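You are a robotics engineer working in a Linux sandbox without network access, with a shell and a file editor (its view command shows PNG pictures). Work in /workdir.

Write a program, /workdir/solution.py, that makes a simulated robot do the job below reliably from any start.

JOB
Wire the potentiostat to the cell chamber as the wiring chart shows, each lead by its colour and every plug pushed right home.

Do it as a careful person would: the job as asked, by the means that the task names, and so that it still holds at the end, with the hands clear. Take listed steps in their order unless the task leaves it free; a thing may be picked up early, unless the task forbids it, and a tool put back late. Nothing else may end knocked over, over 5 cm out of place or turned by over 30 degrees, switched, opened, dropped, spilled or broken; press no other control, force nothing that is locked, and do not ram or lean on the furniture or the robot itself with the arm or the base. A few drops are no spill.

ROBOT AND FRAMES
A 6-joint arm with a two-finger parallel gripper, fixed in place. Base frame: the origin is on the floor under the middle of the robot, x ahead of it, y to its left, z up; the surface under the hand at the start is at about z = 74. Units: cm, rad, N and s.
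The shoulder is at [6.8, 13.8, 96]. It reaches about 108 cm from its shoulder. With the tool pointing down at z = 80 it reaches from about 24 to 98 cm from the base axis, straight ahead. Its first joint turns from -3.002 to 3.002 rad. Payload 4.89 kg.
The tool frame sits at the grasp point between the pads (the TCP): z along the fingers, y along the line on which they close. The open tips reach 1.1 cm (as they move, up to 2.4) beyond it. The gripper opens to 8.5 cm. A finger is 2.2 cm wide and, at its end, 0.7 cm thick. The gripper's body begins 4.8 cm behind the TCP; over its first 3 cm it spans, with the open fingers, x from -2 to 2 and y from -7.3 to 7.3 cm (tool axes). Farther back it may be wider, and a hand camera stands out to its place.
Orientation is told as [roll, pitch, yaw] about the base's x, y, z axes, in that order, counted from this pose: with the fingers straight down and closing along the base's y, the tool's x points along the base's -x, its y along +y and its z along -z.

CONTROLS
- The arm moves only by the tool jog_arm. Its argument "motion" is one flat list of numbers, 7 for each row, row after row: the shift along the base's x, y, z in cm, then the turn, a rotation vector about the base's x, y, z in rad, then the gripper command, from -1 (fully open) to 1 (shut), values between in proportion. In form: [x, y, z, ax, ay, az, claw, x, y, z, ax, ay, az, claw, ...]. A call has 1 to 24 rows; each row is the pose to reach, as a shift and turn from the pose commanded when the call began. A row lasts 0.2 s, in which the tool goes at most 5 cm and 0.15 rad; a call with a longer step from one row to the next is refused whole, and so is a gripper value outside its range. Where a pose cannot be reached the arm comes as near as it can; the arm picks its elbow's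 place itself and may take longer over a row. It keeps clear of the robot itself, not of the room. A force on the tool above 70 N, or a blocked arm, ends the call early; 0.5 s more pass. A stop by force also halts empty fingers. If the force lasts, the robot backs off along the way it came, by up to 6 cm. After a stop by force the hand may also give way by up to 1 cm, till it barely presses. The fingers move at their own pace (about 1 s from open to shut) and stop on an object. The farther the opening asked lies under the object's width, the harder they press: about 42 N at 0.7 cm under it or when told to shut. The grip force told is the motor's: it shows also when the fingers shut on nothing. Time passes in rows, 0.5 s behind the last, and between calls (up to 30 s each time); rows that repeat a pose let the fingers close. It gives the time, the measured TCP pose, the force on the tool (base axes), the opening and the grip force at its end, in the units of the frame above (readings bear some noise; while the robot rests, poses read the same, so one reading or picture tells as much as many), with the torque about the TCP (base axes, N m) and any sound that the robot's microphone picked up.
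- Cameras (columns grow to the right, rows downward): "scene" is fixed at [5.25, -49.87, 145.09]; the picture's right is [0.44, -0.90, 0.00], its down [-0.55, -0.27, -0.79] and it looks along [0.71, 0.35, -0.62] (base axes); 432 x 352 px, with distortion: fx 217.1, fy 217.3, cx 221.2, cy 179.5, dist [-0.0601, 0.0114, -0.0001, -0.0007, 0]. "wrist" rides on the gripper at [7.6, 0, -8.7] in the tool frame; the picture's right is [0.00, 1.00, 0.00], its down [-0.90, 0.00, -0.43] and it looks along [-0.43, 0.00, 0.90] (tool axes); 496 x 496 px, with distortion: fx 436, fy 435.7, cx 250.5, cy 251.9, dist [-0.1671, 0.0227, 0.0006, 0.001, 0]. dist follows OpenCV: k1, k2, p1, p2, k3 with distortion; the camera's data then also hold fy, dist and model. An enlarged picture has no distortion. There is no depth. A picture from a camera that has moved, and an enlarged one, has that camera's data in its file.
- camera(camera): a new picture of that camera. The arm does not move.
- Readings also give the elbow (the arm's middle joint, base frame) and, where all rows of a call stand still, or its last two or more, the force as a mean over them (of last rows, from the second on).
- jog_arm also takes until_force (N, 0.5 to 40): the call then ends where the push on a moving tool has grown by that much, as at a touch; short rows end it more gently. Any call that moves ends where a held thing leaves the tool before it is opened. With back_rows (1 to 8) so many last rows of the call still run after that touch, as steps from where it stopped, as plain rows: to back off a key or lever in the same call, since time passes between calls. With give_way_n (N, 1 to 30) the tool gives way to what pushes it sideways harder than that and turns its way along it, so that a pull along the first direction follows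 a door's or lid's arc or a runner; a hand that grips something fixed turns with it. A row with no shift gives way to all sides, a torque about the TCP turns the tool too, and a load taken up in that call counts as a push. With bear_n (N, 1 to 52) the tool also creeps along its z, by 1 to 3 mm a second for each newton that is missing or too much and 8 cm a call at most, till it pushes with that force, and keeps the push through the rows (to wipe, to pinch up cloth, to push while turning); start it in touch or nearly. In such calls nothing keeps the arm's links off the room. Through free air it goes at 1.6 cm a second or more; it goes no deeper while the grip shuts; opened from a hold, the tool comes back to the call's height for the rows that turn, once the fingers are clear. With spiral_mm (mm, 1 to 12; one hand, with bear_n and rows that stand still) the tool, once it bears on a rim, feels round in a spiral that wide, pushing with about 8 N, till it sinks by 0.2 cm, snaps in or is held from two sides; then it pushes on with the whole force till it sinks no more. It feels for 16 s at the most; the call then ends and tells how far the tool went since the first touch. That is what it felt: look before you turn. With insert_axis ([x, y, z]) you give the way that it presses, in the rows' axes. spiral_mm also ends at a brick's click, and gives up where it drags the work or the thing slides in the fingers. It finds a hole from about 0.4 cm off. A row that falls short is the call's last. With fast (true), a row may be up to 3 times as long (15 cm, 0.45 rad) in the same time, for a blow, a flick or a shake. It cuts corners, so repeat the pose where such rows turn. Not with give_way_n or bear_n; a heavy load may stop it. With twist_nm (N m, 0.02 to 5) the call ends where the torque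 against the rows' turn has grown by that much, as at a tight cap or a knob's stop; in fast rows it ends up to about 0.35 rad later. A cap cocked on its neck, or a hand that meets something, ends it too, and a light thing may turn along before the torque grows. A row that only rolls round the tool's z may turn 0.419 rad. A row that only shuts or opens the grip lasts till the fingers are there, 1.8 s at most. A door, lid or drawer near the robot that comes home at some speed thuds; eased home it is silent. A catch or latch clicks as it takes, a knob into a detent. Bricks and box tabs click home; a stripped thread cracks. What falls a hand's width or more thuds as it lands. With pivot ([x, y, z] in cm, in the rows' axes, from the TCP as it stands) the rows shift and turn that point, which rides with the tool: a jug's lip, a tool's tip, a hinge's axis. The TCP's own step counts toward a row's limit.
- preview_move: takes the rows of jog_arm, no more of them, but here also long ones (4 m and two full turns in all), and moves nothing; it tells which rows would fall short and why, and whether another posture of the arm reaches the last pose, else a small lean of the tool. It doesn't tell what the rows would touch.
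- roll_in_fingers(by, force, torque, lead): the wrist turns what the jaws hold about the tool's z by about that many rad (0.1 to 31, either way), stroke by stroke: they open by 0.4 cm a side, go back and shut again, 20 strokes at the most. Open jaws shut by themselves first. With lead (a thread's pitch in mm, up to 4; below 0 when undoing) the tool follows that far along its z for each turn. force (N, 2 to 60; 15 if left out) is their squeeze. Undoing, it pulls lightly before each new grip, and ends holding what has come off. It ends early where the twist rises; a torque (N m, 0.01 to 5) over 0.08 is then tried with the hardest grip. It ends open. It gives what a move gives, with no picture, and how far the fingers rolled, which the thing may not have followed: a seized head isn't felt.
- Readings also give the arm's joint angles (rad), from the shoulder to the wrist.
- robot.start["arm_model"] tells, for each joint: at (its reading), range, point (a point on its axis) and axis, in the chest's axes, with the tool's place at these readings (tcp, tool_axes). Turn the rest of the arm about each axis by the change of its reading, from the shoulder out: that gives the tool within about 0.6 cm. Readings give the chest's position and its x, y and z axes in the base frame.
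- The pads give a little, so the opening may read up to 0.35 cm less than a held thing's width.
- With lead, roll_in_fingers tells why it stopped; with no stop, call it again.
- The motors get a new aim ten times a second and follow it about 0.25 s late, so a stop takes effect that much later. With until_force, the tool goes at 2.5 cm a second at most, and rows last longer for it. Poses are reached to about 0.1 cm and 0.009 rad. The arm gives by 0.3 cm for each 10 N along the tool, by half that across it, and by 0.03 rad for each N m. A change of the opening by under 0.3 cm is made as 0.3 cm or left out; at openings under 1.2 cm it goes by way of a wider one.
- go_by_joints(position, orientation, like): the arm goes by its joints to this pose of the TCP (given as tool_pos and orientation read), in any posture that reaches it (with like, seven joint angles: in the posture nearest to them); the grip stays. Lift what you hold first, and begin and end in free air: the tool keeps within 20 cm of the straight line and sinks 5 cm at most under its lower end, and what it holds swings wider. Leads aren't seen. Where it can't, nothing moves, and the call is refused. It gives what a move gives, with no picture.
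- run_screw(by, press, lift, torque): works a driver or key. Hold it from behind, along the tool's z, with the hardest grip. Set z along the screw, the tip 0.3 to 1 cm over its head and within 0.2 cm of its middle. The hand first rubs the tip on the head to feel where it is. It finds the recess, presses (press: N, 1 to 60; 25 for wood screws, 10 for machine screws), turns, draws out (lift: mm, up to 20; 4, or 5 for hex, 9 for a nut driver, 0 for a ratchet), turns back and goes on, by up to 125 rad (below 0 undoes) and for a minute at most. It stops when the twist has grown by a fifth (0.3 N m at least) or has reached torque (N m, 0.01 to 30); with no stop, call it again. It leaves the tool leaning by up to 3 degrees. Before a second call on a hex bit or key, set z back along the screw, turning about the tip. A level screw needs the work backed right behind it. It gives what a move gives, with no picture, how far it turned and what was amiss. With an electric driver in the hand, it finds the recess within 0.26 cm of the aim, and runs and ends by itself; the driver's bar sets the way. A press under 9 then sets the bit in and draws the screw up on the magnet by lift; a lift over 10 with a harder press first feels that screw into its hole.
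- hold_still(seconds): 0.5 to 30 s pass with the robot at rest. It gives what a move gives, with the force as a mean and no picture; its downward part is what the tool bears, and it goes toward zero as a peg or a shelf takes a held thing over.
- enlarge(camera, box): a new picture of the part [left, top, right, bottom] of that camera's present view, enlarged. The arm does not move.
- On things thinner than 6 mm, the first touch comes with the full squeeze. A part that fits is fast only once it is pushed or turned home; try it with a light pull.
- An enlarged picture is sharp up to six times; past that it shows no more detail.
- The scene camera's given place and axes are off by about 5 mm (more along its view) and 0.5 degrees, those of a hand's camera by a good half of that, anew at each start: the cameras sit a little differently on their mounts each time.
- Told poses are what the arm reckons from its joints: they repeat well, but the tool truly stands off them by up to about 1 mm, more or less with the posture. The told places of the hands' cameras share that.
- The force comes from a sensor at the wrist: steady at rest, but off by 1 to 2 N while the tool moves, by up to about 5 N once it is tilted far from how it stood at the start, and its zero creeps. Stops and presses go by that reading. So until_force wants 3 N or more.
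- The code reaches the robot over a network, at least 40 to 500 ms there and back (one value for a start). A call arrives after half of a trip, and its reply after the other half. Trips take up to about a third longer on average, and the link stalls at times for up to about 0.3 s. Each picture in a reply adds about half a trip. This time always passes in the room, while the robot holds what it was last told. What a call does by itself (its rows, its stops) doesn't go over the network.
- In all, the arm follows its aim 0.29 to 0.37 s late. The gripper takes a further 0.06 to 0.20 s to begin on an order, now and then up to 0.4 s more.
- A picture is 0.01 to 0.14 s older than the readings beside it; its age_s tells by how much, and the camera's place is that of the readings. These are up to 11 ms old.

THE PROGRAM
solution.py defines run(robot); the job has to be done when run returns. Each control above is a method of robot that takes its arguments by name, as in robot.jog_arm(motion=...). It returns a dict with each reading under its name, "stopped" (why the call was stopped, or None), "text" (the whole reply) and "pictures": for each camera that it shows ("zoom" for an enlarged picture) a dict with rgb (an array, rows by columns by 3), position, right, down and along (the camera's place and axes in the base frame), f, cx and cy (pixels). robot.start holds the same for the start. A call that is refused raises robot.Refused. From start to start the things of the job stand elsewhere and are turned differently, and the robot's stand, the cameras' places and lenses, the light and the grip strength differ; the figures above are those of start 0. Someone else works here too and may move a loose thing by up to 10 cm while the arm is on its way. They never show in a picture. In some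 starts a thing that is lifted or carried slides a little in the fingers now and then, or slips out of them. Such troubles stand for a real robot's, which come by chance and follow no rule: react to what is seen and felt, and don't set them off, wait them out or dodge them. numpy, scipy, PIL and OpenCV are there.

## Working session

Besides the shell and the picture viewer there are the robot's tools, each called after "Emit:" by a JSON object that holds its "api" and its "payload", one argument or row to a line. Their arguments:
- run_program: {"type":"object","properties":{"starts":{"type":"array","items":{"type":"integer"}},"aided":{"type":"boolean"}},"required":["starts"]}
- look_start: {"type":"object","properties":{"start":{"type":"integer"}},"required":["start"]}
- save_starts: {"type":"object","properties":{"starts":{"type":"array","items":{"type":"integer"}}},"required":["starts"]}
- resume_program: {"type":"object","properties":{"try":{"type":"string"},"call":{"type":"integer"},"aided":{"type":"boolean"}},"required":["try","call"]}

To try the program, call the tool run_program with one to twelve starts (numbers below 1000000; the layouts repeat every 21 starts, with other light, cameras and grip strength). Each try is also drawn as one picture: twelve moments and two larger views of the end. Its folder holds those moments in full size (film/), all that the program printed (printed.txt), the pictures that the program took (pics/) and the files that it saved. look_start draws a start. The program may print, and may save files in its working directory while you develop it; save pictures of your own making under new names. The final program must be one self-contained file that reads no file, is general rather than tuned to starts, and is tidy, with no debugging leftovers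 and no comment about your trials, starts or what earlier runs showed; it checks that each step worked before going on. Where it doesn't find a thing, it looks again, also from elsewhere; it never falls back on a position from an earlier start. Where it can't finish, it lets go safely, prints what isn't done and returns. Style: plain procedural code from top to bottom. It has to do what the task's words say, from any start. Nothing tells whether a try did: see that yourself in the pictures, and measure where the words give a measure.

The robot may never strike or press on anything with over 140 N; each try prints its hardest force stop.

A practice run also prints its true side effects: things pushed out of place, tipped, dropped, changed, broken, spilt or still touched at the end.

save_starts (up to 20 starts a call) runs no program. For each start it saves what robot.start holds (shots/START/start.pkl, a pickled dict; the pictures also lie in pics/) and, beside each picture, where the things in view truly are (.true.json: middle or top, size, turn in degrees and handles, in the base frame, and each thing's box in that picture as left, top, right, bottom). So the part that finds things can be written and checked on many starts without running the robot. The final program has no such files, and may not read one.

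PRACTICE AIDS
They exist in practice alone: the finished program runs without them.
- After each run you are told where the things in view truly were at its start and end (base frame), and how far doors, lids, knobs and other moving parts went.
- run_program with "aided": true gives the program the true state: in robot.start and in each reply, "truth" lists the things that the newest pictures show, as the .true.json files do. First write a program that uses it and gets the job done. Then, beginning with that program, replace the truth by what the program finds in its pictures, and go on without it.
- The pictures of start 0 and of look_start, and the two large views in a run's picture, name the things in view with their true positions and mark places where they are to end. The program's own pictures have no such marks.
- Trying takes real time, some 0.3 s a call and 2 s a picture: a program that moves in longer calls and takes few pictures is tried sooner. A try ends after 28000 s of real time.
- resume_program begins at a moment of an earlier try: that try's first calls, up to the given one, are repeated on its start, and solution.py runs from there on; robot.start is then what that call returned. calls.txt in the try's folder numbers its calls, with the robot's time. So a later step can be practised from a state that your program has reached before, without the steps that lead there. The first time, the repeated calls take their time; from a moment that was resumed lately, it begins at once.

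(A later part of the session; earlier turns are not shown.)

View /workdir/tmp/charts.png

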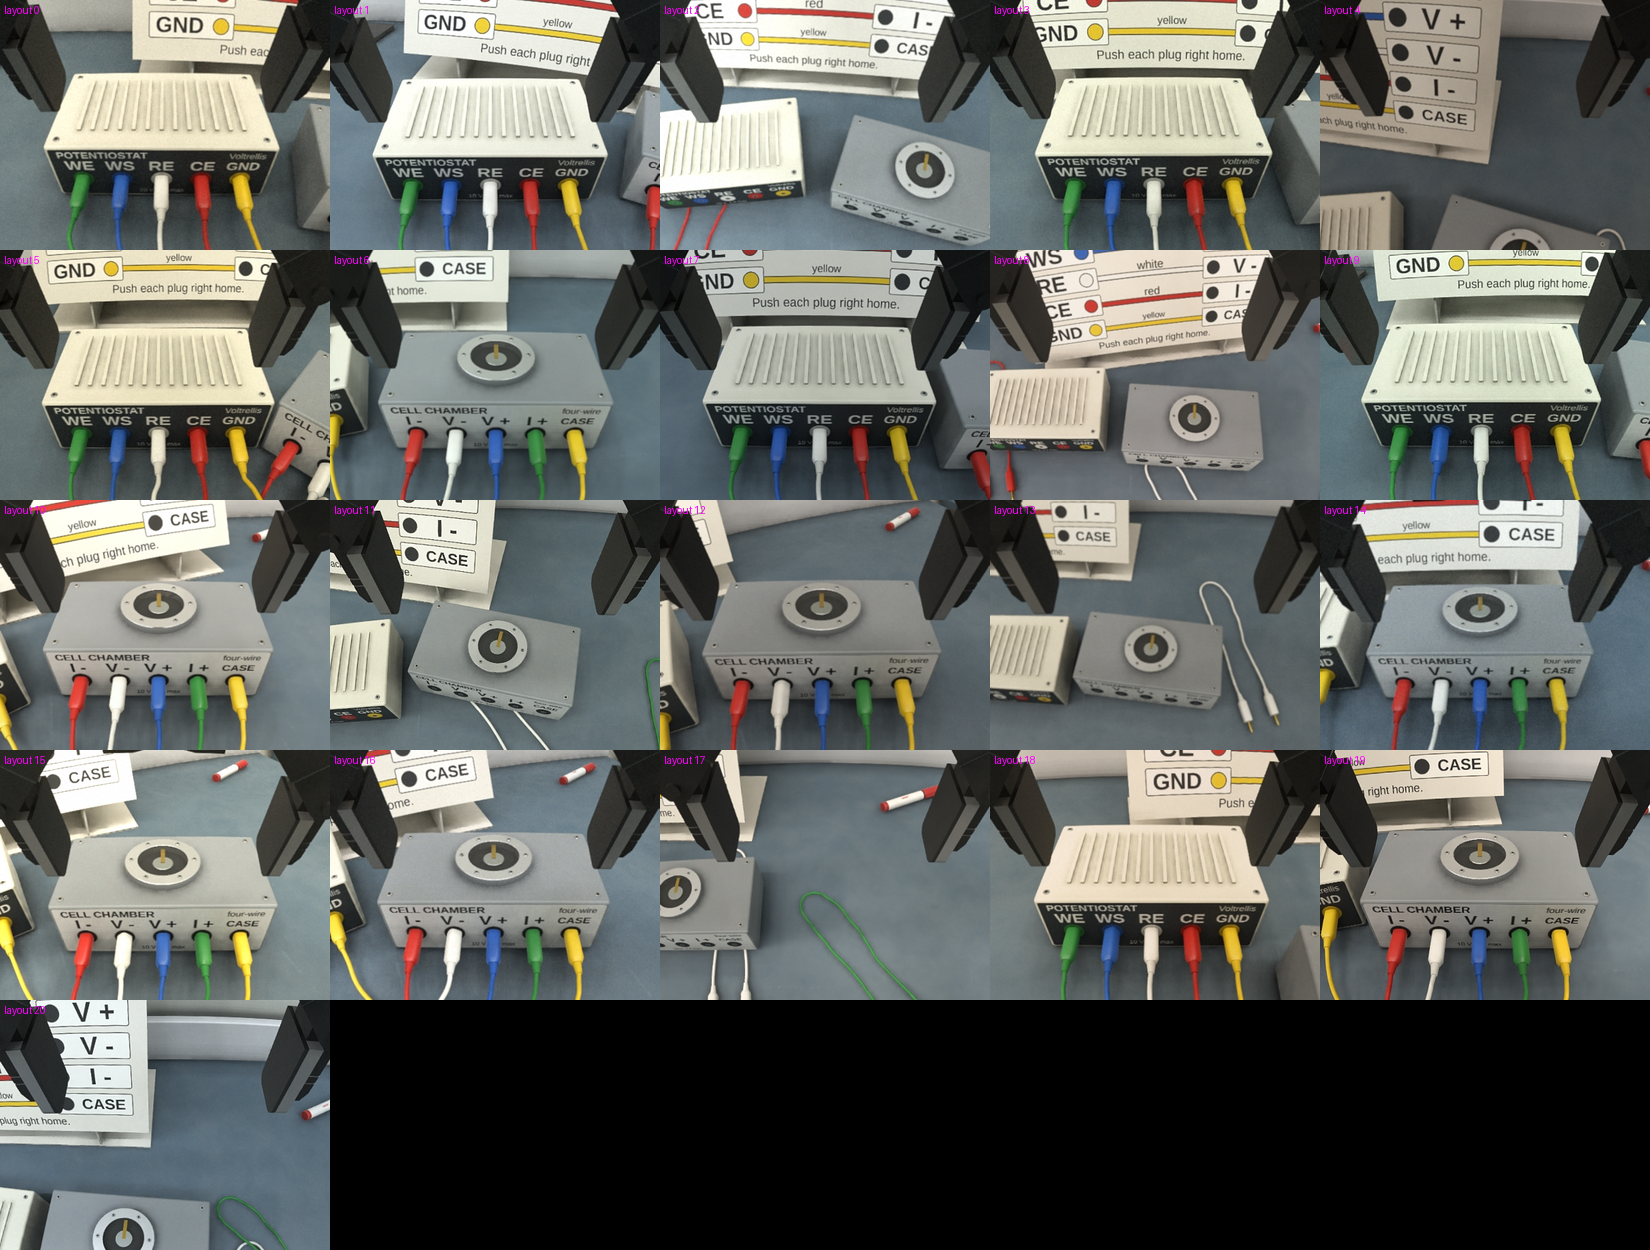

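```bash
cd /workdir && python3 - <<'EOF'
import glob
from PIL import Image, ImageDraw
best={}
for d in sorted(glob.glob('runs/02[579]_start*')+glob.glob('runs/032_start*')+glob.glob('runs/018_start*')):
    best[int(d.split('start')[1])%21]=d
W=400;H=230
sheet=Image.new('RGB',(4*W,6*H))
for k,(lay,d) in enumerate(sorted(best.items())):
    im=Image.open(d+'/film.png').convert('RGB').crop((760,770,1160,1000)).rotate(180)
    ImageDraw.Draw(im).text((4,4),f'layout {lay}',fill=(255,0,255)); sheet.paste(im,((k%4)*W,(k//4)*H))
sheet.save('tmp/charts.png')
EOF
grep -m2 -E "< (find_panel|adjust)" runs/029_start122/log.txt | cut -c1-260; cmp solution.py runs/032_start165/solution.py && echo same
```

```text
  < find_panel [[view#2, view#4, view#6, view#8], potentiostat, [38, -35], [88, 60]] = [[61.868, 30.677, 0.287], [0.658, 0.719, 0.852, 0.682, 0.64]]
  < find_panel [[view#2, view#4, view#6, view#8], chamber, [38, -35], [88, 60]] = [[61.577, 9.01, 0.027], [0.892, 0.884, 0.86, 0.848, 0.874]]
same
```

View /workdir/tmp/charts.png

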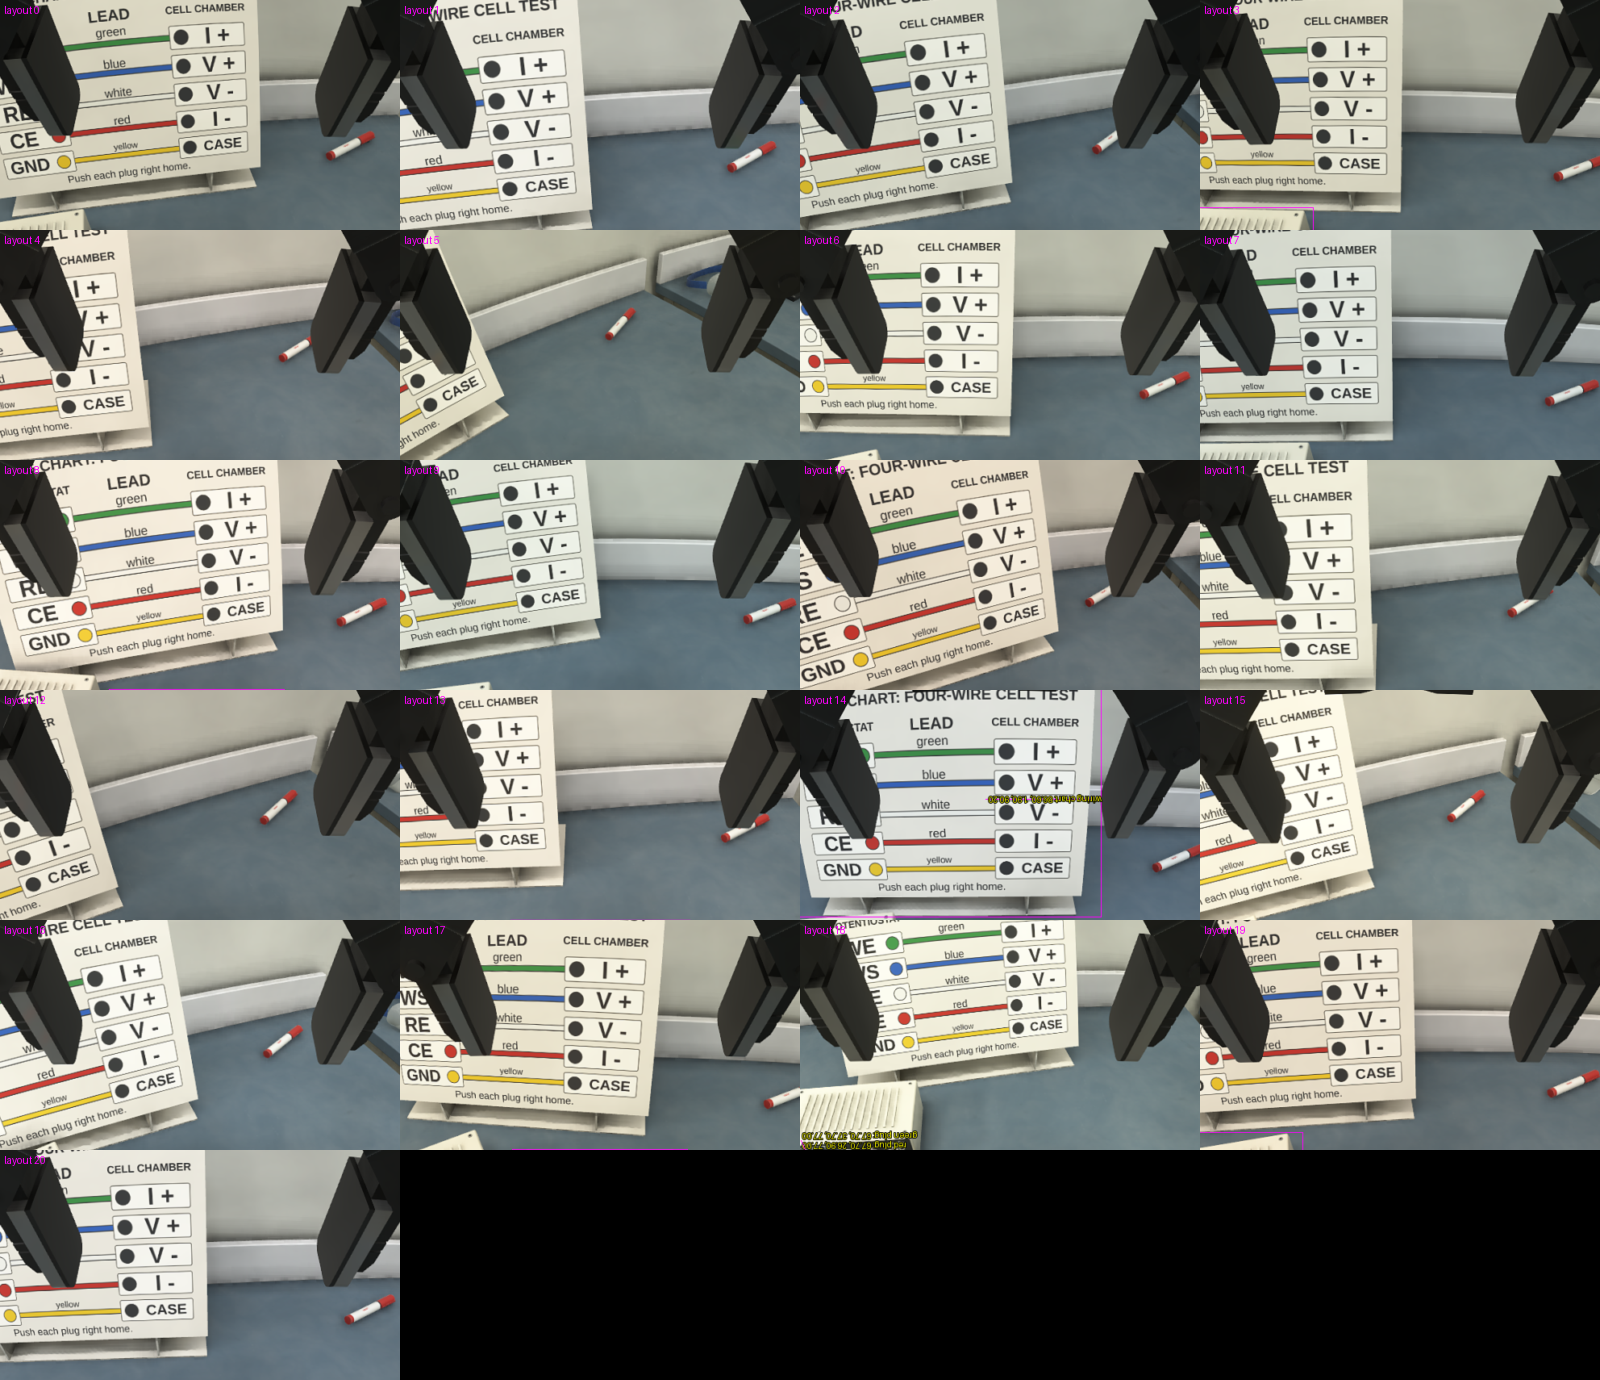

